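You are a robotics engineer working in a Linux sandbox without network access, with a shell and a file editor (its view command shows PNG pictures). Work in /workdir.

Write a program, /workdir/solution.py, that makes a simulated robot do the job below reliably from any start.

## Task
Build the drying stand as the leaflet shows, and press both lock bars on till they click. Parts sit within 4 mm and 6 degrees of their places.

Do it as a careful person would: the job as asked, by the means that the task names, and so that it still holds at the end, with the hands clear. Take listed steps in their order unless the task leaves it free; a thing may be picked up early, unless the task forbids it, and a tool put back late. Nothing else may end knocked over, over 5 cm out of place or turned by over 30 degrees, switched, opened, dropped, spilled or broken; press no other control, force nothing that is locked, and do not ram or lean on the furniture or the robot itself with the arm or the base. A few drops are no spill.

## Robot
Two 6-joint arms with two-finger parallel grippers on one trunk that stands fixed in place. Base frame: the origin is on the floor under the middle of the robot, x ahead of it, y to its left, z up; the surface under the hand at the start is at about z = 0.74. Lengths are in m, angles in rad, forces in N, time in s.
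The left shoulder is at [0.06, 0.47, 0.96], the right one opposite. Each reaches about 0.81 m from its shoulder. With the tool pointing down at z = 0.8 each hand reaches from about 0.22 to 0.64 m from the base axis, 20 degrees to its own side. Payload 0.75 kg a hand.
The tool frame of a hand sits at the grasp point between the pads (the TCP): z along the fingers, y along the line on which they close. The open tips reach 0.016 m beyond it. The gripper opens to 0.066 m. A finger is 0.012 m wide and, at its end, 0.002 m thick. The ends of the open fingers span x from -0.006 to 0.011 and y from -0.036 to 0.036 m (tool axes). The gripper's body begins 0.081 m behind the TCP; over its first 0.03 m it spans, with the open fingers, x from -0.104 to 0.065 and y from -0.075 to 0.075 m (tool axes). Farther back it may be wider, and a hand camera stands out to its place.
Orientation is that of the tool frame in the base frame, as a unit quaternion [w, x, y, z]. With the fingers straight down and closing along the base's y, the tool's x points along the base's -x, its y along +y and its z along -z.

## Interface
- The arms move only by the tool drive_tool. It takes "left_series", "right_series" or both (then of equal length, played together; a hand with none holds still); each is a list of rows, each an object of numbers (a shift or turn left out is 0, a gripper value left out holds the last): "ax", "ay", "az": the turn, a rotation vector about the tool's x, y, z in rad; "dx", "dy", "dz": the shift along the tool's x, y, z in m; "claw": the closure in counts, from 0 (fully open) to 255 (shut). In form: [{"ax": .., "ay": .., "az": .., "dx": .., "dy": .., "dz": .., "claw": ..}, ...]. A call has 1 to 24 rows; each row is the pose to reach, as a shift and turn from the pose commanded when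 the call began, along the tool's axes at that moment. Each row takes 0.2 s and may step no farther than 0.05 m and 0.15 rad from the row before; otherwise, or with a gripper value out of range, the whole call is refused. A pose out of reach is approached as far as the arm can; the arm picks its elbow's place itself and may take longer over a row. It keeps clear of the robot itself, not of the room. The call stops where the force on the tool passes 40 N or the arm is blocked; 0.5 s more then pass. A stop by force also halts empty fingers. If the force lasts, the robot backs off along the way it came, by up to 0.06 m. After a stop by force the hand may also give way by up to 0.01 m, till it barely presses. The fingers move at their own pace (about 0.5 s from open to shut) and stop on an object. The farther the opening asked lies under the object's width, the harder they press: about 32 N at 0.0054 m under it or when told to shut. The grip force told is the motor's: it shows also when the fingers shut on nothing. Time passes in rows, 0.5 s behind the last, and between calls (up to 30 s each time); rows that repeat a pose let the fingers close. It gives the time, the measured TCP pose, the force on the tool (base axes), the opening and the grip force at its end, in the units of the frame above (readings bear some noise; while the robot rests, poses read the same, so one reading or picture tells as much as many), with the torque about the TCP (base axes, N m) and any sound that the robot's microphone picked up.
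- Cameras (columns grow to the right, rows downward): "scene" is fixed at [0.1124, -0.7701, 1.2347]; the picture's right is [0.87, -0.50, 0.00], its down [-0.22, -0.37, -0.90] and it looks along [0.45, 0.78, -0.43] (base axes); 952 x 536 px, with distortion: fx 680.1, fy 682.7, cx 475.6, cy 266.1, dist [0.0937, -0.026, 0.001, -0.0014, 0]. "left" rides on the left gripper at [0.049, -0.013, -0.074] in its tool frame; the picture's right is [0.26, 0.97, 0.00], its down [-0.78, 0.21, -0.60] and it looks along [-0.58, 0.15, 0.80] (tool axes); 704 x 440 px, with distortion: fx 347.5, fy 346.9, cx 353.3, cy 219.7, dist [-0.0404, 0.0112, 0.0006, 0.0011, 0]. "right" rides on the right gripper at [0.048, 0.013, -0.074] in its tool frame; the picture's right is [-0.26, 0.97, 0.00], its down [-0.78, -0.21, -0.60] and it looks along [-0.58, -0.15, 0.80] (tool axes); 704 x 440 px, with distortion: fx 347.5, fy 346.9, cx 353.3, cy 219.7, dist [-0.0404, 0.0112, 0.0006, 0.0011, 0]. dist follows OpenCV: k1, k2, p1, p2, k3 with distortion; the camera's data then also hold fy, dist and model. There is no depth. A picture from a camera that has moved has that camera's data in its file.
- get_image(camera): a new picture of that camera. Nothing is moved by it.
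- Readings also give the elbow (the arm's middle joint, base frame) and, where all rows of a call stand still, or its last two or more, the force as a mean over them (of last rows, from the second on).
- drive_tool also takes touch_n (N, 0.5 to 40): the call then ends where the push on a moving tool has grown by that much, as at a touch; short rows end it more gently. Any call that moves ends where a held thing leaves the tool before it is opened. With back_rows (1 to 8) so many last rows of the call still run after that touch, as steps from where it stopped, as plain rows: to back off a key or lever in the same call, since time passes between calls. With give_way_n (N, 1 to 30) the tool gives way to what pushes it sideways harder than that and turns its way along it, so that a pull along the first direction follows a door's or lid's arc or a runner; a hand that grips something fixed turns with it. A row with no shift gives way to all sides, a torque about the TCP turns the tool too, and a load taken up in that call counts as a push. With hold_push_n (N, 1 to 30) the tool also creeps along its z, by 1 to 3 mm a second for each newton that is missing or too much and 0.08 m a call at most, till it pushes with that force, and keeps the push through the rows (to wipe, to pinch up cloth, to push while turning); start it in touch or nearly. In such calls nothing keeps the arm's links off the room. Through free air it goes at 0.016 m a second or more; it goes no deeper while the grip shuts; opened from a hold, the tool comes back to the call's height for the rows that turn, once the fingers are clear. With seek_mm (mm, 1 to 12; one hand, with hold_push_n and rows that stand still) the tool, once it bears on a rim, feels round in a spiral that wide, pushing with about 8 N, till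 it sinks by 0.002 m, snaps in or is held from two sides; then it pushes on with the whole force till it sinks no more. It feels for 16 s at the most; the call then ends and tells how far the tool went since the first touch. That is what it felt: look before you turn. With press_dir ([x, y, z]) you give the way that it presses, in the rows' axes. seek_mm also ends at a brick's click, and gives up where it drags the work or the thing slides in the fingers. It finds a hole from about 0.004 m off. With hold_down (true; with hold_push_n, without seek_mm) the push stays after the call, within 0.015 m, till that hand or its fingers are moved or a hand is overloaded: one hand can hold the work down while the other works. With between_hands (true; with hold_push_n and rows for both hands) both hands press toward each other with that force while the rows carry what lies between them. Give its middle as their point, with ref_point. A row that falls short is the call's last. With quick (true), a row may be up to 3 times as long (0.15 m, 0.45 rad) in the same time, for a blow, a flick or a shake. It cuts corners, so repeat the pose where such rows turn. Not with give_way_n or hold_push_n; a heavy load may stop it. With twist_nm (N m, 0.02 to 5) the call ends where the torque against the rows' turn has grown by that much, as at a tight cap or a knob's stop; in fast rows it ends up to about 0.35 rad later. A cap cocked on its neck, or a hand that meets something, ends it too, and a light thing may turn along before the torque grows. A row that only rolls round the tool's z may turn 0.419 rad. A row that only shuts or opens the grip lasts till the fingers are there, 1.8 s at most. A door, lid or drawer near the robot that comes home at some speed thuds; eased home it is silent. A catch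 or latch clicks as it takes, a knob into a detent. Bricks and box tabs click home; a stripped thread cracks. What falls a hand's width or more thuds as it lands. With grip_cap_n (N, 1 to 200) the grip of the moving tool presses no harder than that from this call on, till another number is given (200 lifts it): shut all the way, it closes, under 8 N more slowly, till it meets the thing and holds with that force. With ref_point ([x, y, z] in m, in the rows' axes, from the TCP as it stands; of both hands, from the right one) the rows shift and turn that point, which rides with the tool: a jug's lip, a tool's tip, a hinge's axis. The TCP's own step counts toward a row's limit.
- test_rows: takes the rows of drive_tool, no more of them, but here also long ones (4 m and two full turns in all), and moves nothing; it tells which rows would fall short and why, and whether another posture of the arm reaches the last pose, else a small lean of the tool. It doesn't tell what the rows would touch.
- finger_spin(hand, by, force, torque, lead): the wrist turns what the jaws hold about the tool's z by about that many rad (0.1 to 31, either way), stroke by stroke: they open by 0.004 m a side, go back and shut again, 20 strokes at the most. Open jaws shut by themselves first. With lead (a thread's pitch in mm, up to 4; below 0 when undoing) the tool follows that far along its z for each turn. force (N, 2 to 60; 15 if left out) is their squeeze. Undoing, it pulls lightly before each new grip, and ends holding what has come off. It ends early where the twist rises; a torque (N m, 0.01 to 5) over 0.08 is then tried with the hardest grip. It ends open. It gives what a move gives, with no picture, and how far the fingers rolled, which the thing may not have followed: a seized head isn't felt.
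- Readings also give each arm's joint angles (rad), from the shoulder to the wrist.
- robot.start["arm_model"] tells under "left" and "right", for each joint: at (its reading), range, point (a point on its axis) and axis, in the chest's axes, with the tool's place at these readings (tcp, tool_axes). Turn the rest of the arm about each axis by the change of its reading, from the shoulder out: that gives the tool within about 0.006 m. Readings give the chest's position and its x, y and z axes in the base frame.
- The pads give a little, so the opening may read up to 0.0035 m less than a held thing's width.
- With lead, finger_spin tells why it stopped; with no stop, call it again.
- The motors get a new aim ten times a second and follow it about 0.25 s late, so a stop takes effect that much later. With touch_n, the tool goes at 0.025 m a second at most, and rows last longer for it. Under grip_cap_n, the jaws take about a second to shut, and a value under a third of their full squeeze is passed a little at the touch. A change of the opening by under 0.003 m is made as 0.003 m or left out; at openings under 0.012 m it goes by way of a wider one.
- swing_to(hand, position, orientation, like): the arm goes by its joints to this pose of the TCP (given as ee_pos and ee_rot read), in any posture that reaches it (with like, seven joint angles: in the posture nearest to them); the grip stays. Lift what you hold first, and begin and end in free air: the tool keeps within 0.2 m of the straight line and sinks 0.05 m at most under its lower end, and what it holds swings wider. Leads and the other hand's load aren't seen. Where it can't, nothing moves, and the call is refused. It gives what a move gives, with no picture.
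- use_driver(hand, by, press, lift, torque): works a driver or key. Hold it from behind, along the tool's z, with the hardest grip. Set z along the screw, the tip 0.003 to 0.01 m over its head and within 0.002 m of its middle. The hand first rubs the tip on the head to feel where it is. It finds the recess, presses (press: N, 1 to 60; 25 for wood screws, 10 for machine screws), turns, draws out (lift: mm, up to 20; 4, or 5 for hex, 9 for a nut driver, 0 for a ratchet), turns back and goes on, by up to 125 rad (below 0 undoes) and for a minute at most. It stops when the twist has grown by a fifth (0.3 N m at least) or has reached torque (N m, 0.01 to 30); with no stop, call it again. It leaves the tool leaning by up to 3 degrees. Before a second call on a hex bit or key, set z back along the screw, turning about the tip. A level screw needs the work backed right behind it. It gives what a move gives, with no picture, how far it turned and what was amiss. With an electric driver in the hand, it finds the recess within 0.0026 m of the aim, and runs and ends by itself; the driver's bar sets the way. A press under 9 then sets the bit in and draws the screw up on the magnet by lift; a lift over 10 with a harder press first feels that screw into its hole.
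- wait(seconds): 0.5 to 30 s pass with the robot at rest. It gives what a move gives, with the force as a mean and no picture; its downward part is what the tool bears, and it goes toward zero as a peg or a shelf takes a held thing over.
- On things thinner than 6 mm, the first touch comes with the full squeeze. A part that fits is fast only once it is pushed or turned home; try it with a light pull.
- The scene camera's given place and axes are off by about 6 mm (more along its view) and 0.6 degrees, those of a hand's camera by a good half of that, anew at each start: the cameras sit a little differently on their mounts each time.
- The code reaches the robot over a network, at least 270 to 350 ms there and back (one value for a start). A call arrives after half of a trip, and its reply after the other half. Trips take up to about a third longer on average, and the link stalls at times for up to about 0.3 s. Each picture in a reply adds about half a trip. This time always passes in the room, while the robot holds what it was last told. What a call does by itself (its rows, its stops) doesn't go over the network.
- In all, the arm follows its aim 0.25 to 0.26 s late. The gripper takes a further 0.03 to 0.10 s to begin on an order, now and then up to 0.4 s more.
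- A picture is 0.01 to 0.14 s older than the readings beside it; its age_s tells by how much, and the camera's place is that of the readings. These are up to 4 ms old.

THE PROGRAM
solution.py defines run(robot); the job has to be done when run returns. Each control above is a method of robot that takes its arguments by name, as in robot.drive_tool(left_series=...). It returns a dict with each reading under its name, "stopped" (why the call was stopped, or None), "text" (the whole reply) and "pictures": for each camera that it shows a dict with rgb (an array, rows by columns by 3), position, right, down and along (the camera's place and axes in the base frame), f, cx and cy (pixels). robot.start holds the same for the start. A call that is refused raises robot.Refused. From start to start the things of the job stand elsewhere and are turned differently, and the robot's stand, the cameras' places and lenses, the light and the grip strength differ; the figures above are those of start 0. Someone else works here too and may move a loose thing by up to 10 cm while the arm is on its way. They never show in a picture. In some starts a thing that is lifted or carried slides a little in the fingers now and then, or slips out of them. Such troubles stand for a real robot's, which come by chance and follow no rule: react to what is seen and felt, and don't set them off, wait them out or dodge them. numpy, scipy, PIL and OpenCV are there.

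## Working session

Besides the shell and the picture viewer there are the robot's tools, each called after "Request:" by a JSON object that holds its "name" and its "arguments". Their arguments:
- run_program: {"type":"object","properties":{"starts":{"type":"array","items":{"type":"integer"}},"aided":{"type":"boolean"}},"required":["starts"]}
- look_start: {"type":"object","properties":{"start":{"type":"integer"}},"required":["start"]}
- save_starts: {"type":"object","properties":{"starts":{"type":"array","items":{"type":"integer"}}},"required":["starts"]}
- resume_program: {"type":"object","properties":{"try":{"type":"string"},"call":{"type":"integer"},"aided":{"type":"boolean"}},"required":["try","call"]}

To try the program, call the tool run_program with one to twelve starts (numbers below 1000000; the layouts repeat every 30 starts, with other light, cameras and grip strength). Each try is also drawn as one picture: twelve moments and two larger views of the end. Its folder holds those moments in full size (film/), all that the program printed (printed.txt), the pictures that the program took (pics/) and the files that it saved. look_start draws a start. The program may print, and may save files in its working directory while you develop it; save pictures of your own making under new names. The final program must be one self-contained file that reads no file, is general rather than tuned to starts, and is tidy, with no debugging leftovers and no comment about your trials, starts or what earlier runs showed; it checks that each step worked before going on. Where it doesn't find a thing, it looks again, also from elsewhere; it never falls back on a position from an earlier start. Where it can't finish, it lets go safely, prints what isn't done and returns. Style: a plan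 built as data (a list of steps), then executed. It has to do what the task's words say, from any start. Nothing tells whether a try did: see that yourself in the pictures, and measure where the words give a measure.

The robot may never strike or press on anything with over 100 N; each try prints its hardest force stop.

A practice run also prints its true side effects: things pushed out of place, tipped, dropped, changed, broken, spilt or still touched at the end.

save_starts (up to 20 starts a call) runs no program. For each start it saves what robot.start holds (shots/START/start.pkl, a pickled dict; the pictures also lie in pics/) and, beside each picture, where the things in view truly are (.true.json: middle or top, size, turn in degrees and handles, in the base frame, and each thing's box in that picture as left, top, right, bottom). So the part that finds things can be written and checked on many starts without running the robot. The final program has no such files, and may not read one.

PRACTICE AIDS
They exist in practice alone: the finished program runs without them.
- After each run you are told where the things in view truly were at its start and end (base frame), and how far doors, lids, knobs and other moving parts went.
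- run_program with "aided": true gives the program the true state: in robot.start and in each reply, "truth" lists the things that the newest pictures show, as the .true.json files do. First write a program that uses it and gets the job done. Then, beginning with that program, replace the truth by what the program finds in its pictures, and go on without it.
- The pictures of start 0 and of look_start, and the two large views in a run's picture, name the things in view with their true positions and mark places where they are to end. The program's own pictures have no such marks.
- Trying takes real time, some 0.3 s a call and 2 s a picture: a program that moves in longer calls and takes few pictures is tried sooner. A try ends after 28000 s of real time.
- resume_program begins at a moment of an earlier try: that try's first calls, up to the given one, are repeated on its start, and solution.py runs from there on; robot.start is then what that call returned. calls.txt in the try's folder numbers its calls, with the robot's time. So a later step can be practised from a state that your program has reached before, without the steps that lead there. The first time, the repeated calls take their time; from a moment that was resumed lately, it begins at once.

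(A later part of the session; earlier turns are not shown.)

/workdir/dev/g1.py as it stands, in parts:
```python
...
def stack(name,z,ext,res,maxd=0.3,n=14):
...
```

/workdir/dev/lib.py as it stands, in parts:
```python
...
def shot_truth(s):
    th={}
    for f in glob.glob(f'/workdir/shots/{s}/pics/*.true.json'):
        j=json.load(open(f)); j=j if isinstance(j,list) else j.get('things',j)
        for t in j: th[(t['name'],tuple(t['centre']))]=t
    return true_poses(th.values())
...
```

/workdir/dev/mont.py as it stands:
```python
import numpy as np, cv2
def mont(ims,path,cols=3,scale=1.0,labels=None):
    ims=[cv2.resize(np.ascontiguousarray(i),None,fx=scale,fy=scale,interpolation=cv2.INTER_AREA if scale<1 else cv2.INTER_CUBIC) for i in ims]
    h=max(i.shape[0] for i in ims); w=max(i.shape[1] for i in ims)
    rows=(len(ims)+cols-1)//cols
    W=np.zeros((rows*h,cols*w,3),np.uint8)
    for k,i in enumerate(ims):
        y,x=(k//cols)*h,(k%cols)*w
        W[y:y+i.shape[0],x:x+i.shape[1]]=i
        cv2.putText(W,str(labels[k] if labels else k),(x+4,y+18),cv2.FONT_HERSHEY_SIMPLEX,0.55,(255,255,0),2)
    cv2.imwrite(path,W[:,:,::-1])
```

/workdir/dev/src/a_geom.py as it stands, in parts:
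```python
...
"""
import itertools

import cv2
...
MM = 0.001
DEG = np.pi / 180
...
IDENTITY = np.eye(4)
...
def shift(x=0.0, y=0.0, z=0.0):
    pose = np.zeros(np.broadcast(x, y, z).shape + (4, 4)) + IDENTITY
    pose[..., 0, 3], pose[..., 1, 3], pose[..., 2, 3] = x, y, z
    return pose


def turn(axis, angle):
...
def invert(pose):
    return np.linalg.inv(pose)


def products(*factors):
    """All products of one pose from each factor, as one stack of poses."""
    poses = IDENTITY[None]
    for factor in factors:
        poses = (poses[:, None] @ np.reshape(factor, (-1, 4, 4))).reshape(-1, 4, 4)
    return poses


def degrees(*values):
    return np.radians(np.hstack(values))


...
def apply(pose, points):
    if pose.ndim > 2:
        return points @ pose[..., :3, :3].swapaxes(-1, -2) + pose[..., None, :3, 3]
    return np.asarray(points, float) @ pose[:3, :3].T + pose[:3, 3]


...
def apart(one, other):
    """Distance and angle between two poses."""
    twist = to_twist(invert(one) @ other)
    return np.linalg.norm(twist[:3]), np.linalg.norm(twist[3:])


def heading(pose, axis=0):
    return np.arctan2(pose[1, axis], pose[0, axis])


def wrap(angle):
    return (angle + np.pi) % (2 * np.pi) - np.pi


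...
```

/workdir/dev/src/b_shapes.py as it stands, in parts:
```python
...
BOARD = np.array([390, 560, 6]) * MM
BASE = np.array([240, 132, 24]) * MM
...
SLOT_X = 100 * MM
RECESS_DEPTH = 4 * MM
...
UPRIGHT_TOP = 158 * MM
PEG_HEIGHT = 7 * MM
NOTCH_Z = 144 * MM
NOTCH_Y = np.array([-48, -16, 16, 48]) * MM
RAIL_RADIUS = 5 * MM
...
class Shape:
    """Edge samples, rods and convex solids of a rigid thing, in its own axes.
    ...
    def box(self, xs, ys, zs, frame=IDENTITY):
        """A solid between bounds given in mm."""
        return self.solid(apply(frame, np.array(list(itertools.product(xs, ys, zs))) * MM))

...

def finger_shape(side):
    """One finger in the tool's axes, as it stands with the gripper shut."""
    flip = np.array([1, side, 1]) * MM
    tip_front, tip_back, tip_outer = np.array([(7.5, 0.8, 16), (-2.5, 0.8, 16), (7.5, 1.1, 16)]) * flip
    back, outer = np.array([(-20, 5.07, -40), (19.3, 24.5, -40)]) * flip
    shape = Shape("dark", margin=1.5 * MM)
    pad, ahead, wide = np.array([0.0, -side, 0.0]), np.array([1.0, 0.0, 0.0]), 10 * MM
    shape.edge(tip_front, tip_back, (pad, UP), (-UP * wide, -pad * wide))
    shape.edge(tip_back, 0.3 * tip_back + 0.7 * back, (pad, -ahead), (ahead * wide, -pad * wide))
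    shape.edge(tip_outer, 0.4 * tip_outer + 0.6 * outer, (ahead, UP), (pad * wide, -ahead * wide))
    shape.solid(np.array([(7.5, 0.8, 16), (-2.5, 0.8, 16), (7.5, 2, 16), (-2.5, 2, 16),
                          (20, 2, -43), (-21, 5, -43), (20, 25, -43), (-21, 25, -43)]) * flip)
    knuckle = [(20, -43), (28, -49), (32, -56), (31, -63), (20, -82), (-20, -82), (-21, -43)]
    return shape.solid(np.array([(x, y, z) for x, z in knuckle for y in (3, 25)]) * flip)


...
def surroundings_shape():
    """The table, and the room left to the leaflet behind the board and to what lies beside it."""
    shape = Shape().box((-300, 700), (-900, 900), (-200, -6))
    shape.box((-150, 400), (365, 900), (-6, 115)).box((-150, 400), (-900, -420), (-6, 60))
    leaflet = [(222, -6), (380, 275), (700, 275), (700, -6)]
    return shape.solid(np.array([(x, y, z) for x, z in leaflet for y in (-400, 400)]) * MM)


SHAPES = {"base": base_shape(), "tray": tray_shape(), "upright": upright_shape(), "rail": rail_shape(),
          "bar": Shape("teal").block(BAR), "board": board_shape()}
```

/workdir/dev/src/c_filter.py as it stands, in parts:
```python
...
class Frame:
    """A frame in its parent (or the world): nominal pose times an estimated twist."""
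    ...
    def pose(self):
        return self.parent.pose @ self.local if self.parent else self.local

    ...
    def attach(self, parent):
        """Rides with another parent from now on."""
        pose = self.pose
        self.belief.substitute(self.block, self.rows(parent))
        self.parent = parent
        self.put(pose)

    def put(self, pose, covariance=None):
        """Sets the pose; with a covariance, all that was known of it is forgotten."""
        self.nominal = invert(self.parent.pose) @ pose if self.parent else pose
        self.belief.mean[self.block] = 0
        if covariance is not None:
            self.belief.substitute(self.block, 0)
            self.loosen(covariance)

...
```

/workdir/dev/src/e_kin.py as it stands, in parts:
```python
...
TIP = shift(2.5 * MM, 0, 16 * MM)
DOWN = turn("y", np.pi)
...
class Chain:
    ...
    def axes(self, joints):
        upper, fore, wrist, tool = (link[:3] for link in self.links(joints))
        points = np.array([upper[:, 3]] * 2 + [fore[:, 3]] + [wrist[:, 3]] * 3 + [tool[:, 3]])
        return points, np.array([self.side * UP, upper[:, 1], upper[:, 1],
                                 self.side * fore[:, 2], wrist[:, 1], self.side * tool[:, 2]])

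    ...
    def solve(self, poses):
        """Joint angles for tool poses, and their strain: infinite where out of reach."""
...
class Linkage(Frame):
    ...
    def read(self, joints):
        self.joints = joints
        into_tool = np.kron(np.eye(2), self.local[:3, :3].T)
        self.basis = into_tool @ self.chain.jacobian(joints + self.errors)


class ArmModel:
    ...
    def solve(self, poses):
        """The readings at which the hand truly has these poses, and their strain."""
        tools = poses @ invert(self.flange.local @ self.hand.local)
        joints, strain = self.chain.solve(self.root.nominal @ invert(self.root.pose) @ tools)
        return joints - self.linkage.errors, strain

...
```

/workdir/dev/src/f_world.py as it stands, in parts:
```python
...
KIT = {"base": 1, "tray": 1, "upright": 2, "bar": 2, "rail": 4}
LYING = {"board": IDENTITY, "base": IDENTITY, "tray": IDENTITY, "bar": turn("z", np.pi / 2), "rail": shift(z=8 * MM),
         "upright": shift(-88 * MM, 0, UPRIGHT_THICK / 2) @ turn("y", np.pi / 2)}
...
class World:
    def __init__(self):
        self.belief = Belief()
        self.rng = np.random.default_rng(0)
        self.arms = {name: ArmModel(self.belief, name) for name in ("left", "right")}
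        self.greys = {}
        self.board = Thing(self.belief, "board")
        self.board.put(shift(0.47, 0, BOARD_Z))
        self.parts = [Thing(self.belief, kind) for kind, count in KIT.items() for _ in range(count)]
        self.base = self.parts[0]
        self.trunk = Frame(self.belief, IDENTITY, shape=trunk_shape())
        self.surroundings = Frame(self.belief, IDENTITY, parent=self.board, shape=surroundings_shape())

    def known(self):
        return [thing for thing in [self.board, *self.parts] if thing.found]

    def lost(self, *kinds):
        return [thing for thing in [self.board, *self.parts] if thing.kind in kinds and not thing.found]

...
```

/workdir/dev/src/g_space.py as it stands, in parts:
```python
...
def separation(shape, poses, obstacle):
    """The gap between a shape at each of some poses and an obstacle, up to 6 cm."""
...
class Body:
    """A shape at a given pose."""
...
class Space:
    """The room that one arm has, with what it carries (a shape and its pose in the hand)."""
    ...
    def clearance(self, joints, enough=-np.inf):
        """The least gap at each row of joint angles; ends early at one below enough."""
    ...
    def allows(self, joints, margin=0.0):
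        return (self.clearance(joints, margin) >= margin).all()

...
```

```bash
cd /workdir/dev; cat src/h_rig.py rec.py e1.py lib.py d2.py
```

```text
# --------------------------------------------------------------------------
# Driving the robot
# --------------------------------------------------------------------------

# How far a joint gives per N m, and how far its friction lets it trail its aim.
SOFTNESS = np.array([0.0028, 0.0028, 0.0021, 0.01, 0.01, 0.02])
PLAY = np.array([0.0025, 0.0052, 0.0065, 0.003, 0.003, 0.003])
PLAY_PER_LOAD = np.array([0, 0.0012, 0, 0, 0, 0])
ROWS_PER_CALL = 24


class Trouble(Exception):
    """A step did not go as it should; it may be tried again."""


def quaternion(pose):
    x, y, z, w = Rotation.from_matrix(pose[:3, :3]).as_quat()
    return [float(value) for value in (w, x, y, z)]


class Rig:
    """The robot's controls, in terms of the world's true poses."""

    def __init__(self, robot, world):
        self.robot, self.world = robot, world
        self.aims = {}
        self.reply = None
        self.clicks = 0
        self.take(robot.start)

    def take(self, reply):
        self.reply = reply
        self.clicks += reply.get("text", "").lower().count("click")
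        for name, arm in self.world.arms.items():
            joints = np.delete(np.array(reply[name + "_joint angles"], float), 2)
            slopes = arm.chain.jacobian(joints)[:3]
            miss = reply[name + "_ee_pos"] - arm.chain.tool(joints)[:3, 3]
            arm.set_joints(joints + slopes.T @ np.linalg.solve(slopes @ slopes.T + 0.02 * np.eye(3), miss))
            arm.set_gap(reply[name + "_finger_gap"])

    def force(self, arm):
        return np.array(self.reply[arm.name + "_force"])

    def photograph(self, arm):
        arm.hand.loosen(spread(0.1, 0.06))
        return self.world.develop(arm, self.robot.get_image(camera=arm.name)["pictures"][arm.name])

    @staticmethod
    def aim_for(arm, joints, lean=0.0, push=np.zeros(3)):
        """The pose to command so that the soft joints come to rest at these angles."""
        load = arm.chain.load(joints)
        torque = arm.chain.jacobian(joints)[:3].T @ push
        lean = np.clip(lean + torque / 0.3, -1, 1)
        return arm.chain.tool(joints + SOFTNESS * (torque - load) + (PLAY + PLAY_PER_LOAD * np.abs(load)) * lean)

    def anchor(self, arm):
        """Makes the commanded pose known exactly, by swinging to where the arm is."""
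        aim = self.aim_for(arm, arm.joints)
        try:
            self.take(self.robot.swing_to(hand=arm.name, position=aim[:3, 3].tolist(), orientation=quaternion(aim),
                                          like=np.insert(arm.joints, 2, 0).tolist()))
            self.aims[arm] = aim
        except self.robot.Refused:
            self.aims.setdefault(arm, aim)

    def send(self, arm, aims, gap=None, **options):
        """Commands poses, one a row. Gives the reason if the robot stopped."""
        poses = [self.aims[arm]]
        for aim in aims:
            distance, angle = apart(poses[-1], aim)
            count = int(max(distance / 0.045, angle / 0.125)) + 1
            poses += [between(poses[-1], aim, share) for share in np.arange(1, count + 1) / count]
        claw = {} if gap is None else {"claw": int(round(255 * (1 - np.clip(gap / WIDEST_GAP, 0, 1))))}
        for first in range(1, len(poses), ROWS_PER_CALL):
            batch, into = poses[first:first + ROWS_PER_CALL], invert(self.aims[arm])
            rows = [dict(zip(("dx", "dy", "dz", "ax", "ay", "az"), to_twist(into @ pose).tolist()), **claw) for pose in batch]
            self.take(self.robot.drive_tool(**{arm.name + "_series": rows}, **options))
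            self.aims[arm] = batch[-1]
            if self.reply["stopped"]:
                self.aims[arm] = arm.chain.tool(arm.joints)
                return self.reply["stopped"]
        return None

    def follow(self, arm, path, gap=None, push=np.zeros(3)):
        """Moves along joint angles, leading each joint by its friction. It ends
        pushing with the given force or, without one, with the joints at ease."""
        aims, lean = [], np.zeros(6)
        for previous, joints in zip([arm.joints, *path], path):
            lean = np.clip(lean + (joints - previous) / 0.001, -1, 1)
            aims.append(self.aim_for(arm, joints, lean))
        return self.send(arm, aims + [aims[-1], self.aim_for(arm, path[-1], 0.0, push)], gap)

    def glide(self, arm, pose, stride=8 * MM, gap=None, push=np.zeros(3)):
        """Moves the hand straight to a pose."""
        start = arm.hand.pose
        distance, angle = apart(start, pose)
        count = int(max(distance / stride, angle / 0.06)) + 1
        path, _ = arm.solve(np.array([between(start, pose, share) for share in np.arange(1, count + 1) / count]))
        return self.follow(arm, np.unwrap([arm.joints, *path], axis=0)[1:], gap, push)

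    def grip(self, arm, gap):
        """Opens or shuts the fingers, and waits till they stand."""
        for _ in range(3):
            before = arm.gap
            self.send(arm, [self.aims[arm]] * 2, gap)
            if abs(arm.gap - gap) < 2 * MM or (gap < arm.gap and self.reply[arm.name + "_finger_force"] > 15):
                break




# ---- development recorder
import pickle as _pickle, traceback as _tb
class Rec:
    def __init__(s,robot):
        s._r=robot; s.start=robot.start; s.Refused=robot.Refused; s.log=[('start',{},s._small(robot.start))]
    def _small(s,r):
        r=dict(r)
        if r.get('pictures'): r['pictures']={k:dict(p,rgb=cv2.imencode('.jpg',p['rgb'][...,::-1],[cv2.IMWRITE_JPEG_QUALITY,97,cv2.IMWRITE_JPEG_SAMPLING_FACTOR,0x111111])[1]) for k,p in r['pictures'].items()}
        return r
    def __getattr__(s,n):
        def f(**kw):
            try: r=getattr(s._r,n)(**kw)
            except s.Refused as e: s.log.append((n,kw,str(e))); print('REFUSED',n,str(e)[:200]); raise
            s.log.append((n,kw,s._small(r)))
            if r.get('stopped'): print('STOP',r['stopped'][:200])
            return r
        return f
    def save(s,**kw): _pickle.dump(dict(log=s.log,**kw),open('log.pkl','wb'))
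def run(robot):
    robot=Rec(robot); W=World(); R=Rig(robot,W); rng=np.random.default_rng(1); out=[]
    try:
        for a in W.arms.values(): R.anchor(a); R.follow(a,joint_path(a.chain,a.joints,PARKED))
        for a in W.arms.values():
            s=a.chain.side
            for x,y,z,yaw,tilt in SURVEY:
                q,st=a.chain.solve(shift(x,-s*y,z)@turn('z',s*yaw*DEG)@turn('y',-tilt*DEG)@DOWN)
                R.follow(a,joint_path(a.chain,a.joints,q)); robot.get_image(camera=a.name)
            R.follow(a,joint_path(a.chain,a.joints,PARKED))
        a=W.arms['right']
        for T in (shift(0.42,-0.08,0.93)@turn('z',0.4)@turn('y',-0.96)@DOWN@turn('z',np.pi),shift(0.42,-0.08,0.9)@turn('z',0.8)@turn('y',-0.3)@DOWN):
            R.follow(a,joint_path(a.chain,a.joints,a.solve(shift(z=0.04)@T)[0]))
            for i in range(5):
                U=shift(*rng.normal(size=3)*0.004)@T
                for k,z in enumerate((0.03,0.01,0.002,0.002,0.002,-0.008)):
                    G=shift(z=z)@U; R.glide(a,G,stride=0.004 if k else 0.01); out.append((k,G,a.hand.pose,a.solve(G)[0],a.joints))
    finally: robot.save(out=out); print(' '*2500)
SURVEY=[(0.40,0.0,1.02,55,20),(0.36,0.2,1.0,0,5),(0.47,0.27,1.0,90,5),(0.42,0.2,0.99,-40,-10)]
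import glob, os, sys, pickle, json, time
os.environ.setdefault('OPENBLAS_NUM_THREADS','1')
for _f in sorted(glob.glob(os.path.dirname(os.path.abspath(__file__))+'/src/[a-x]_*.py')): exec(compile(open(_f).read(),_f,'exec'))
from mont import mont
np.set_printoptions(suppress=True,linewidth=200,precision=4)
def camT(p):
    u,s,vt=np.linalg.svd(np.array([p['right'],p['down'],p['along']]).T); T=shift(*p['position']); T[:3,:3]=u@vt; return T
KIND={'bamboo stand base':'base','drip tray':'tray','stand upright':'upright','bamboo rail':'rail','lock bar':'bar','stand parts board':'board'}
def true_poses(th):
    out={}
    for t in th:
        k=KIND.get(t['name'])
        if not k: continue
        T=shift(*t['centre'])@turn('z',t['yaw']*DEG)
        if k=='upright': T=shift(*t['centre'])@turn('y',np.pi/2)@shift(z=-0.0815)
        elif k=='board': T=shift(*t['centre'][:2],0.746)
        elif k!='rail': T=T@shift(z=-t['size'][2]/2)
        out[(k,tuple(t['centre']))]=(k,T)
    return list(out.values())
def drawS(pic,S,scale=1):
    im=cv2.resize(np.clip(pic.rgb,0,255).astype(np.uint8),None,fx=scale,fy=scale,interpolation=cv2.INTER_CUBIC)
    for s in S:
        if s.picture is not pic or not len(s): continue
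        u,n,_=s.lay_out(); f=getattr(s,'found',np.zeros(len(u)))
        for a,b in zip((u+0.5)*scale-0.5,f):
            if abs(a).max()<5000: cv2.circle(im,(int(a[0]*8),int(a[1]*8)),7,(255,0,255) if b>0.5 else (255,255,0),-1,cv2.LINE_AA,3)
    return im
def wire(im,pic,frames,scale=1,col=(0,255,0)):
    for f in frames:
        u,z=pic.project(apply(f.pose,f.shape.probes))
        for a in ((u+0.5)*scale-0.5)[(z>0.01)&pic.holds(u,0)]: cv2.circle(im,(int(a[0]*8),int(a[1]*8)),8,col,-1,cv2.LINE_AA,3)
    return im
def bright(rgb,scale=1,g=0.6): return cv2.resize(np.clip(255*(np.asarray(rgb)/255.)**g,0,255).astype(np.uint8),None,fx=scale,fy=scale,interpolation=cv2.INTER_CUBIC)
def q_of(r,h): return np.delete(np.array(r[h+'_joint angles']),2)
def shot_truth(s):
    th={}
    for f in glob.glob(f'/workdir/shots/{s}/pics/*.true.json'):
        j=json.load(open(f)); j=j if isinstance(j,list) else j.get('things',j)
        for t in j: th[(t['name'],tuple(t['centre']))]=t
    return true_poses(th.values())
def errs(W,tp):
    out=[]
    for t in [W.board]+W.parts:
        if not t.found: out.append(t.kind[:3]+' --'); continue
        c=apply(t.pose,t.shape.middle); e=[np.linalg.norm(apply(T,t.shape.middle)-c) for k,T in tp if k==t.kind]
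        out.append('%s %.0f/%.2f'%(t.kind[:3],1e3*min(e or [0]),getattr(t,'note',[0])[0]))
    return ' '.join(out)
def load(run):
    d=pickle.load(open(f'/workdir/runs/{run}/log.pkl','rb'))
    for n,kw,r in d['log']:
        if isinstance(r,dict):
            for p in (r.get('pictures') or {}).values(): p['rgb']=np.ascontiguousarray(cv2.imdecode(p['rgb'],1)[...,::-1])
    return d
S9=[0,5,6,7,10,11,13,16,17,24,27,29]
from lib import *
class Fake:
    def __init__(s,st): s.start=st
def survey(s,draw=False):
    d=load(f'009_start{s}'); W=World(); R=Rig(Fake(d['log'][0][2]),W); ims=[]; tp=shot_truth(s); t0=time.time()
    for n,kw,r in d['log'][1:]:
        if n!='get_image': R.take(r); continue
        a=W.arms[kw['camera']]; pic=W.develop(a,r['pictures'][a.name]); tp+=true_poses(r['truth'])
        W.aim_camera(a,pic)
        S=W.absorb([pic])
        W.detect(pic)
        if draw:
            print(s,W.greys[a].round(),errs(W,tp))
            S=W.sight([pic],W.known()+a.fingers)
            for x in S: x.match(1.2)
            ims.append(drawS(pic,S))
    print(s,'%.0fs'%(time.time()-t0),errs(W,tp))
    if draw: mont(ims,'m0.png',3,0.9)
if __name__=='__main__':
    A=list(map(int,sys.argv[1:]))
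    for s in A or S9: survey(s,len(A)==1)
```

View /workdir/start0/pics/000_scene.png

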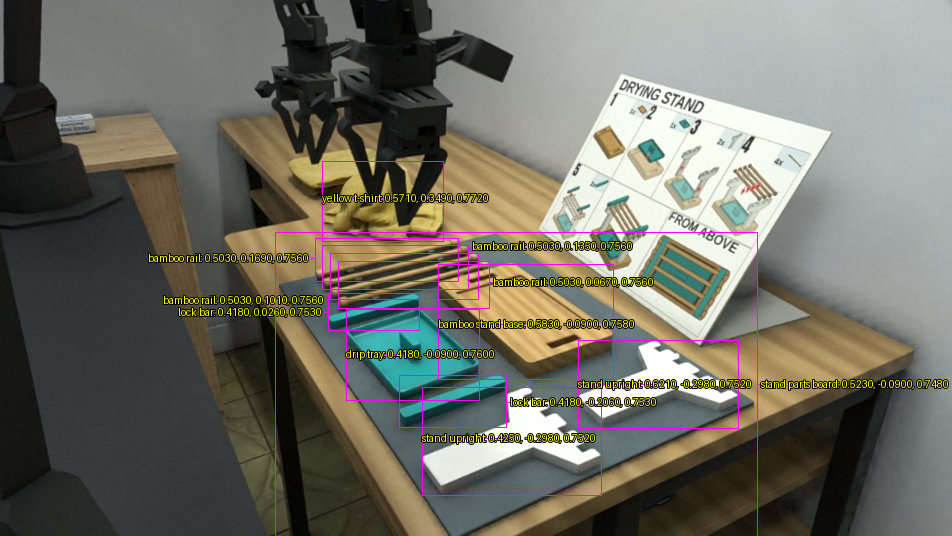

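```bash
cd /workdir; ls; ls runs | head -80; ls shots; cd dev; time python d2.py 7
```

```text
dev
pics
runs
shots
solution.py
start0
003_start0
004_start0
004_start2
004_start4
004_start7
005_start2
005_start28
005_start9
006_start23
006_start7
007_start23
007_start7
008_start23
009_start0
009_start10
009_start11
009_start13
009_start16
009_start17
009_start24
009_start27
009_start29
009_start5
009_start6
009_start7
0
1
10
11
12
13
14
15
16
17
18
19
2
20
21
22
23
24
25
26
27
28
29
3
4
5
6
7
8
9
7 [ 79.  95. 106.] boa 93/0.73 bas 15/0.81 tra -- upr 16/0.71 upr 12/0.67 bar 11/0.88 bar -- rai -- rai -- rai -- rai --
7 [66. 80. 87.] boa 92/0.73 bas 14/0.81 tra -- upr 14/0.71 upr 12/0.67 bar 12/0.88 bar -- rai -- rai -- rai -- rai --
7 [69. 83. 90.] boa 94/0.73 bas 15/0.81 tra 10/0.78 upr 14/0.71 upr 13/0.67 bar 13/0.88 bar -- rai 12/0.81 rai -- rai -- rai --
7 [ 80.  97. 108.] boa 94/0.73 bas 15/0.81 tra 10/0.78 upr 14/0.71 upr 13/0.67 bar 13/0.88 bar -- rai 13/0.81 rai -- rai -- rai --
7 [78. 91. 99.] boa 91/0.73 bas 11/0.81 tra 8/0.78 upr 10/0.71 upr 10/0.67 bar 10/0.88 bar -- rai 11/0.81 rai -- rai -- rai --
7 [68. 79. 84.] boa 88/0.73 bas 10/0.81 tra 8/0.78 upr 9/0.71 upr 8/0.67 bar 8/0.88 bar -- rai 10/0.81 rai -- rai -- rai --
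7 [ 85.  97. 106.] boa 88/0.73 bas 10/0.81 tra 9/0.78 upr 10/0.71 upr 8/0.67 bar 9/0.88 bar -- rai 10/0.81 rai -- rai -- rai --
7 [62. 71. 77.] boa 88/0.73 bas 10/0.81 tra 9/0.78 upr 10/0.71 upr 8/0.67 bar 9/0.88 bar -- rai 10/0.81 rai -- rai -- rai --
7 11s boa 88/0.73 bas 10/0.81 tra 9/0.78 upr 10/0.71 upr 8/0.67 bar 9/0.88 bar -- rai 10/0.81 rai -- rai -- rai --
real	0m11.483s
user	0m11.327s
sys	0m0.144s
```

View /workdir/dev/m0.png

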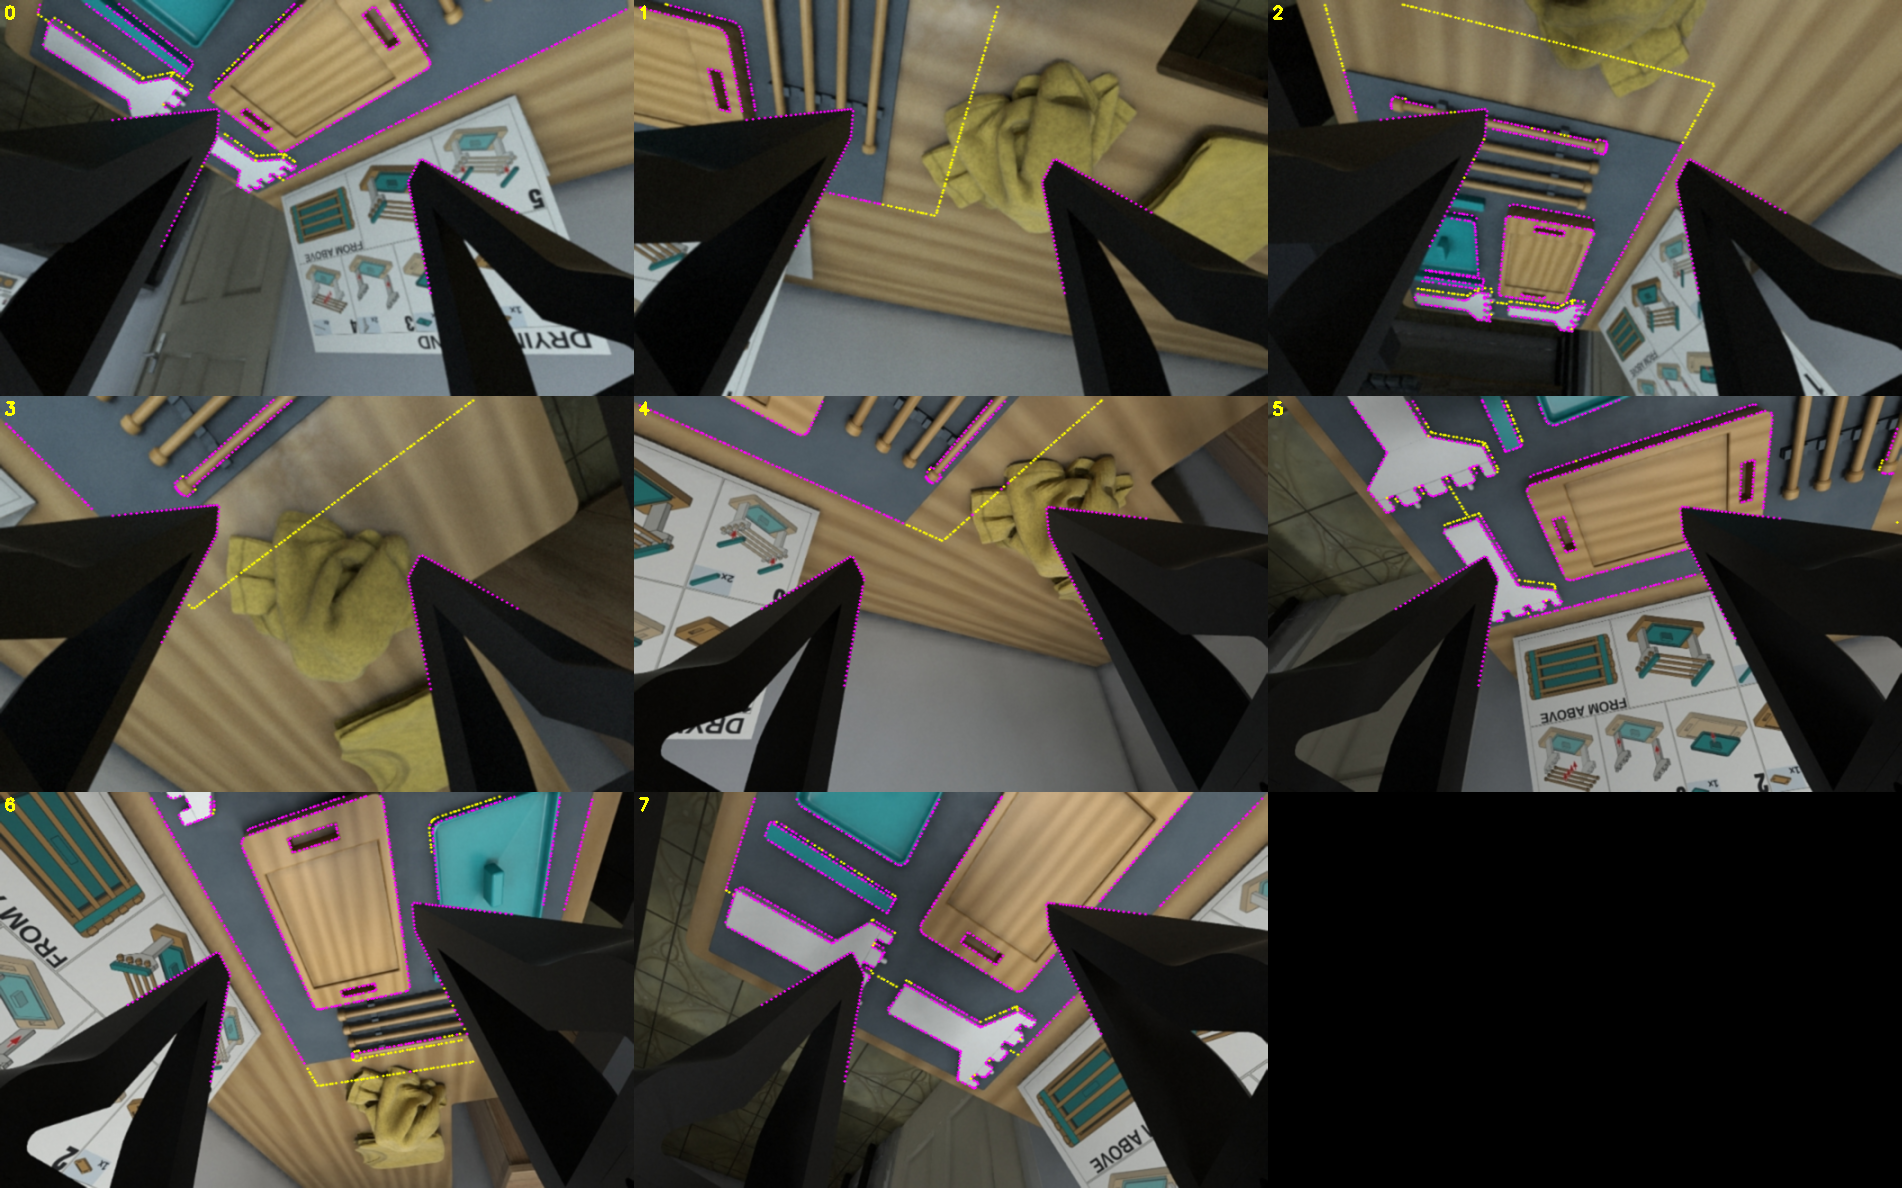

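```bash
cd /workdir/dev; cat > src/i_plan.py <<'EOF'
# --------------------------------------------------------------------------
# Planning: which hand takes which part how, and where the base should stand
# --------------------------------------------------------------------------

HALF_TURNS = turn("z", degrees(0, 180))
APPROACH = 70 * MM
HOVER = 30 * MM


class Grip:
    """The ways to pinch one kind of part: poses of the hand in the part's axes.

    Lengths are given in mm and angles in degrees, for the part as it lies.
    Twins are the turns that leave the part looking the same.
    """

    def __init__(self, kind, width, opening, height, places, yaws, tilts, twins=HALF_TURNS):
        self.width, self.opening, self.twins = width * MM, opening * MM, twins
        tips = products(shift(np.array(places) * MM, 0, height * MM), turn("z", degrees(yaws)),
                        shift(z=5 * MM * np.abs(np.sin(degrees(tilts)))) @ turn("y", degrees(tilts)))
        self.hands = invert(LYING[kind]) @ tips @ DOWN @ invert(TIP)
        self.costs = np.abs(tips[:, 0, 3] - places[0] * MM) / (100 * MM)

    def around(self, poses):
        """Poses of the hand, by pose of the part, twin and pinch."""
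        return np.reshape(poses, (-1, 1, 1, 4, 4)) @ (self.twins[:, None] @ self.hands)


GRIPS = {
    "base": Grip("base", 14, 21.5, 12, [113.3], [90, -90], [-35, -18, 0, 18, 35]),
    "tray": Grip("tray", 10, 26, 9, [0], [0], [-35, -25, -12, 0, 12, 25, 35]),
    "upright": Grip("upright", 44, 56, 2, [-3], [0, 180], [-35, -27, -15, 0, 15, 30]),
    "rail": Grip("rail", 10, 20, 3, [0, 30, -30], [0], [-35, -20, 0, 20, 35],
                 products(HALF_TURNS, turn("x", degrees(0, 10, -10, 20, -20)))),
    "bar": Grip("bar", 16, 26, 2, [0, 20, -20], [0], [-38, -28, -15, 0, 15, 28, 38]),
}

# The parts' places in the base's axes, and how far above them the parts first meet the stand.
SLOTS = shift(np.array([SLOT_X, -SLOT_X]))
SEATS = {"tray": shift(z=[BASE[2] - RECESS_DEPTH]), "upright": SLOTS,
         "rail": shift(0, NOTCH_Y, NOTCH_Z + RAIL_RADIUS), "bar": SLOTS @ shift(z=UPRIGHT_TOP)}
ENTRY = {"tray": RECESS_DEPTH, "upright": BASE[2], "rail": UPRIGHT_TOP - NOTCH_Z, "bar": PEG_HEIGHT}

Transfer = collections.namedtuple("Transfer", "cost arm part pinch goal")


def reach(arm, hands, rise=50 * MM):
    """How awkward it is for an arm to have its hand at and above these poses."""
    (joints, strain), (raised, raised_strain) = arm.solve(hands), arm.solve(shift(z=rise) @ hands)
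    lean = np.arccos(np.clip(-hands[..., 2, 2], -1, 1))
    cost = np.maximum(strain, 0.5 * raised_strain) + 0.5 * lean ** 2 + 4 * hands[..., 2, 1] ** 2 - 0.15 * hands[..., 2, 0]
    return np.where((lean < 66 * DEG) & (np.abs(raised - joints).max(-1) < 0.6), cost, np.inf)


def slide_path(start, goal, lead):
    """Poses from start to goal on the level; lead tells by how much the turn is ahead of the shift."""
    shares = np.linspace(0, 1, 21)
    turned, shifted = (np.clip((shares - max(delay, 0)) / (1 - abs(delay)), 0, 1) for delay in (-lead, lead))
    poses = turn("z", turned * wrap(heading(goal) - heading(start))) @ start
    poses[:, :3, 3] = start[:3, 3] + np.outer(shifted, goal[:3, 3] - start[:3, 3])
    return poses


class Planner:
    def __init__(self, world):
        self.world = world

    def scenery(self, *without):
        world = self.world
        return [world.trunk, world.surroundings,
                *(thing for thing in world.known() if not thing.holder and thing not in without)]

    def holds(self, arm, kind, hands, costs, obstacles, most=150):
        """The costs, made infinite but for the cheapest poses of the hand that have a free approach."""
        flat, poses = costs.ravel(), hands.reshape(-1, 4, 4)
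        chosen = np.argsort(flat)[:min(most, np.isfinite(flat).sum())]
        space = Space(arm, obstacles, GRIPS[kind].opening)
        for back, margin in [(0, 0.5 * MM), (APPROACH / 3, 3 * MM), (APPROACH * 2 / 3, 4 * MM), (APPROACH, 5 * MM)]:
            joints, strain = arm.solve(poses[chosen] @ shift(z=-back))
            chosen = chosen[np.isfinite(strain) & (space.clearance(joints) > margin)]
        free = np.full(flat.shape, np.inf)
        free[chosen] = flat[chosen]
        return free.reshape(costs.shape)

    def costs(self, arm, kind, poses, obstacles=None, extra=0.0):
        """The cost of holding a part at poses, by pose, twin and pinch."""
        hands = GRIPS[kind].around(poses)
        costs = reach(arm, hands) + GRIPS[kind].costs + extra
        return costs if obstacles is None else self.holds(arm, kind, hands, costs, obstacles)

    def transfer(self, parts, goals, goal_costs=0.0):
        """The best way to bring one of the parts to one of the goals, or None."""
        options = []
        for arm, part in itertools.product(self.world.arms.values(), parts):
            grip, obstacles = GRIPS[part.kind], self.scenery(part)
            picks = self.costs(arm, part.kind, part.pose, obstacles)[0]
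            if np.isfinite(picks).any() and len(goals):
                totals = self.costs(arm, part.kind, goals, obstacles, picks.min(0) + np.reshape(goal_costs, (-1, 1, 1)))
                goal, _, pinch = np.unravel_index(totals.argmin(), totals.shape)
                hold = grip.twins[picks[:, pinch].argmin()] @ grip.hands[pinch]
                options.append(Transfer(totals.min(), arm, part, hold, goals[goal]))
        return min((option for option in options if np.isfinite(option.cost)), key=lambda option: option.cost, default=None)

    def spots(self, part, spacing, room):
        """Poses at which a part could lie on the board with some room around it, and the room there."""
        xs, ys = (np.arange(-size / 2, size / 2, spacing) for size in BOARD[:2])
        poses = products(shift(xs), shift(y=ys), turn("z", degrees(np.arange(0, 360, 15))), LYING[part.kind])
        poses = poses[(np.abs(apply(poses, part.shape.vertices)[..., :2]) < BOARD[:2] / 2).all((1, 2))]
        poses, rooms = self.world.board.pose @ poses, np.full(len(poses), np.inf)
        for other in [self.world.cradles, *self.world.parts]:
            if other is self.world.cradles or (other.found and not other.holder and part not in (other, other.parent)):
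                rooms = np.minimum(rooms, separation(part.shape, poses, other))
                poses, rooms = poses[rooms > room], rooms[rooms > room]
        return poses, rooms

    def stopovers(self, part, goal):
        """Free spots from which a part could be brought to a goal, and what that would cost."""
        spots, rooms = self.spots(part, 25 * MM, 12 * MM)
        onward, obstacles = np.full(len(spots), np.inf), self.scenery(part)
        for arm in self.world.arms.values():
            places = self.costs(arm, part.kind, goal, obstacles)[0].min(0)
            hands, totals = GRIPS[part.kind].around(spots), self.costs(arm, part.kind, spots, extra=places)
            totals[totals > totals.min((1, 2), keepdims=True)] = np.inf
            onward = np.minimum(onward, self.holds(arm, part.kind, hands, totals, obstacles, 600).min((1, 2)))
        usable = np.isfinite(onward)
        return spots[usable], (onward + np.interp(rooms, [12 * MM, 30 * MM], [0.6, 0]))[usable]

    def workload(self, bases, kinds, checked=False):
        """The cost of fitting the parts of these kinds, for each pose of the base."""
        total, arms = np.zeros(len(bases)), self.world.arms.values()
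        stand = [Body(SHAPES["base"], bases[0])]
        for kind, seats in SEATS.items():
            parts = [part for part in self.world.known() if part.kind == kind]
            if kind in kinds and parts:
                later = list(SEATS)[list(SEATS).index(kind) + 1:]
                around = stand + self.scenery(*(part for part in self.world.parts if part.kind not in later))
                direct, relayed = np.inf, np.inf
                for arm in arms:
                    picks = self.costs(arm, kind, [part.pose for part in parts], around if checked else None).min(1)
                    places = [self.costs(arm, kind, bases @ seat, around if checked else None).min(1) for seat in seats]
                    direct = np.minimum(direct, (np.array(places) + picks[:, None, None]).min(-1))
                    relayed = np.minimum(relayed, np.stack(np.broadcast_arrays(np.min(places, -1), picks.min(1)[:, None, None])))
                table = np.minimum(direct, relayed.sum(0) + RELAY_COST)
                total += np.min([table[range(len(parts)), order].sum(0)
                                 for order in itertools.permutations(range(len(seats)), len(parts))], 0)
            stand += [Body(SHAPES[kind], bases[0] @ seat) for seat in seats]
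        return total

    def slide(self, goal):
        """The best way to draw the base to a pose, with the base's path as its goal; or None."""
        base, grip, options = self.world.base, GRIPS["base"], []
        loose = [part for part in self.world.parts if part.found and base not in (part, part.parent)]
        obstacles = self.scenery(*(part for part in self.world.parts if part not in loose))
        for twin, lead in itertools.product(grip.twins, (0, 0.25, -0.25, 0.5, -0.5)):
            path = slide_path(base.pose, goal @ twin, lead)
            rooms = np.min([separation(base.shape, path, other) for other in [self.world.cradles, *loose]], 0)
            if rooms.min() < min(5 * MM, rooms[0] - 0.5 * MM):
                continue
            hands = grip.around(path).reshape(len(path), -1, 4, 4)
            for arm in self.world.arms.values():
                joints = arm.solve(hands)[0]
                costs = reach(arm, hands).max(0) + 0.3 * apart(path[0], path[-1])[1] + 0.3 * abs(lead)
                for index in np.flatnonzero(np.isfinite(costs) & (np.abs(np.diff(joints, axis=0)).max((0, 2)) < 1)):
                    options.append((costs[index], arm, invert(path[0]) @ hands[0, index], path, joints[:, index]))
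        for cost, arm, pinch, path, joints in sorted(options, key=lambda option: option[0]):
            if Space(arm, obstacles, grip.opening).allows(joints, 3 * MM):
                return Transfer(cost, arm, base, pinch, path)
        return None

    def base_move(self, kinds, most=40):
        """A slide of the base that makes fitting these kinds of parts easier by more than it costs, or None."""
        base, best = self.world.base, None
        bound = self.workload(base.pose[None], kinds, checked=True)[0] - RELAY_COST
        spots, rooms = self.spots(base, 15 * MM, 8 * MM)
        once = np.cos(heading(np.moveaxis(spots, 0, -1)) - 0.1) > 0
        spots, cramp = spots[once], np.interp(rooms[once], [8 * MM, 20 * MM], [1, 0])
        loads = self.workload(spots, kinds) + cramp if len(spots) else cramp
        for index in np.argsort(loads):
            if loads[index] >= bound or (best and most <= 0):
                break
            move = self.slide(spots[index])
            if move and loads[index] + move.cost < bound:
                most -= 1
                total = self.workload(spots[index][None], kinds, checked=True)[0] + cramp[index] + move.cost
                if total < bound:
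                    best, bound = move._replace(cost=total), total
        return best


EOF
python - <<'EOF'
import re
p='/workdir/dev/src/a_geom.py'; s=open(p).read(); s=s.replace("import itertools\n","import collections\nimport itertools\n"); open(p,'w').write(s)
p='/workdir/dev/src/i_plan.py'; s=open(p).read(); s=s.replace("HOVER = 30 * MM\n","HOVER = 30 * MM\nRELAY_COST = 2.5\n"); open(p,'w').write(s)
p='/workdir/dev/src/b_shapes.py'; s=open(p).read(); s=s.replace('''def finger_shape(side):''','''def cradles_shape():
    """The two rows of blocks on the board that the rails come in."""
    return Shape().box((-94, -82), (143, 273), (0, 12)).box((42, 54), (143, 273), (0, 12))


def finger_shape(side):'''); open(p,'w').write(s)
p='/workdir/dev/src/f_world.py'; s=open(p).read(); s=s.replace('''shape=surroundings_shape())
''','''shape=surroundings_shape())
        self.cradles = Frame(self.belief, IDENTITY, parent=self.board, shape=cradles_shape())
'''); open(p,'w').write(s)
EOF
cat >> lib.py <<'EOF'
def true_world(s,W=None):
    W=W or World(); tp=shot_truth(s)
    for k,T in tp:
        t=W.lost(k)[0]; t.put(T); t.found=True
    return W
def xyy(T): return '(%.3f %.3f %.0f)'%(T[0,3],T[1,3],heading(T)/DEG)
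EOF
cat > p1.py <<'EOF'
from lib import *
for s in map(int,sys.argv[1:]):
    W=true_world(s); P=Planner(W); t0=time.time()
    miss=[t.kind for t in W.lost(*KIT)]
    tray=W.parts[1]; T=P.transfer([tray],W.base.pose@SEATS['tray'])
    tray.put(W.base.pose@SEATS['tray'][0]); tray.attach(W.base)
    K=('upright','rail','bar'); stay=[P.workload(W.base.pose[None],[k],True)[0].round(1) for k in K]
    m=P.base_move(K)
    print(s,miss,xyy(W.board.pose),'tray',T and round(T.cost,1),'stay',*stay,m and (m.arm.name,round(float(m.cost),1),xyy(invert(W.board.pose)@m.goal[0]),xyy(invert(W.board.pose)@m.goal[-1]),[float(P.workload(m.goal[-1:],[k],True)[0].round(1)) for k in K]),'%.0fs'%(time.time()-t0),flush=True)
EOF
timeout 550 python p1.py 0 1 2 3
```

```text
0 [] (0.523 -0.090 0) tray 4.5 stay inf 13.8 inf ('right', 20.3, '(0.060 0.000 -90)', '(-0.030 -0.010 165)', [4.1, 8.3, 2.9]) 28s
1 [] (0.423 -0.040 0) tray None stay 9.7 inf 5.0 ('right', 9.4, '(0.170 -0.004 -83)', '(0.045 0.005 -90)', [3.6, 4.0, 1.2]) 57s
2 [] (0.423 -0.040 0) tray 0.6 stay 4.6 5.4 1.8 None 90s
3 [] (0.423 -0.040 0) tray 0.5 stay 4.6 5.4 1.8 None 88s
```

```bash
cd /workdir/dev; python -m cProfile -s cumtime p1.py 0 | head -45 | cut -c1-150
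```

```text
0 [] (0.523 -0.090 0) tray 4.5 stay inf 13.8 inf ('right', 20.3, '(0.060 0.000 -90)', '(-0.030 -0.010 165)', [4.1, 8.3, 2.9]) 30s
         11063248 function calls (11039893 primitive calls) in 31.134 seconds

   Ordered by: cumulative time

   ncalls  tottime  percall  cumtime  percall filename:lineno(function)
    388/1    0.005    0.000   31.135   31.135 {built-in method builtins.exec}
        1    0.000    0.000   31.135   31.135 p1.py:1(<module>)
        1    0.001    0.001   27.612   27.612 i_plan.py:171(base_move)
    87343    1.224    0.000   27.427    0.000 g_space.py:10(separation)
      532    0.007    0.000   26.889    0.051 i_plan.py:86(costs)
       28    0.015    0.001   26.756    0.956 i_plan.py:129(workload)
      510    0.051    0.000   25.987    0.051 i_plan.py:74(holds)
     2075    0.272    0.000   25.770    0.012 g_space.py:42(clearance)
   141547    6.066    0.000   18.832    0.000 b_shapes.py:94(distance)
   141547    7.494    0.000    8.754    0.000 numeric.py:1002(tensordot)
   518873    4.069    0.000    4.069    0.000 {method 'reduce' of 'numpy.ufunc' objects}
   142725    0.109    0.000    3.347    0.000 {method 'max' of 'numpy.ndarray' objects}
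   142769    0.063    0.000    3.238    0.000 _methods.py:41(_amax)
   141588    2.769    0.000    2.842    0.000 a_geom.py:70(apply)
   122052    0.149    0.000    2.570    0.000 a_geom.py:44(invert)
   122054    1.202    0.000    2.401    0.000 _linalg.py:557(inv)
       37    0.015    0.000    2.319    0.063 i_plan.py:150(slide)
       56    0.004    0.000    1.763    0.031 __init__.py:1(<module>)
    77216    0.394    0.000    1.730    0.000 c_filter.py:52(local)
     3662    0.149    0.000    1.651    0.000 e_kin.py:147(solve)
65750/57061    0.053    0.000    1.561    0.000 c_filter.py:56(pose)
    77216    0.444    0.000    1.336    0.000 a_geom.py:60(from_twist)
     3664    0.455    0.000    1.141    0.000 e_kin.py:61(solve)
        1    0.008    0.008    1.101    1.101 i_plan.py:105(spots)
      718    0.060    0.000    1.037    0.001 i_plan.py:48(reach)
   200649    0.105    0.000    0.837    0.000 {method 'min' of 'numpy.ndarray' objects}
   200693    0.067    0.000    0.732    0.000 _methods.py:45(_amin)
    471/1    0.003    0.000    0.724    0.724 <frozen importlib._bootstrap>:1349(_find_and_load)
    470/1    0.003    0.000    0.724    0.724 <frozen importlib._bootstrap>:1304(_find_and_load_unlocked)
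    450/1    0.002    0.000    0.724    0.724 <frozen importlib._bootstrap>:911(_load_unlocked)
    365/1    0.001    0.000    0.724    0.724 <frozen importlib._bootstrap_external>:1017(exec_module)
   1108/3    0.002    0.000    0.724    0.241 <frozen importlib._bootstrap>:480(_call_with_frames_removed)
        1    0.000    0.000    0.723    0.723 lib.py:1(<module>)
        1    0.000    0.000    0.616    0.616 a_geom.py:1(<module>)
   566188    0.411    0.000    0.600    0.000 {built-in method math.prod}
    77402    0.514    0.000    0.514    0.000 {Rodrigues}
       35    0.000    0.000    0.482    0.014 g_space.py:55(allows)
   453/45    0.001    0.000    0.474    0.011 {built-in method builtins.__import__}
     2075    0.034    0.000    0.409    0.000 e_kin.py:153(poses)
```

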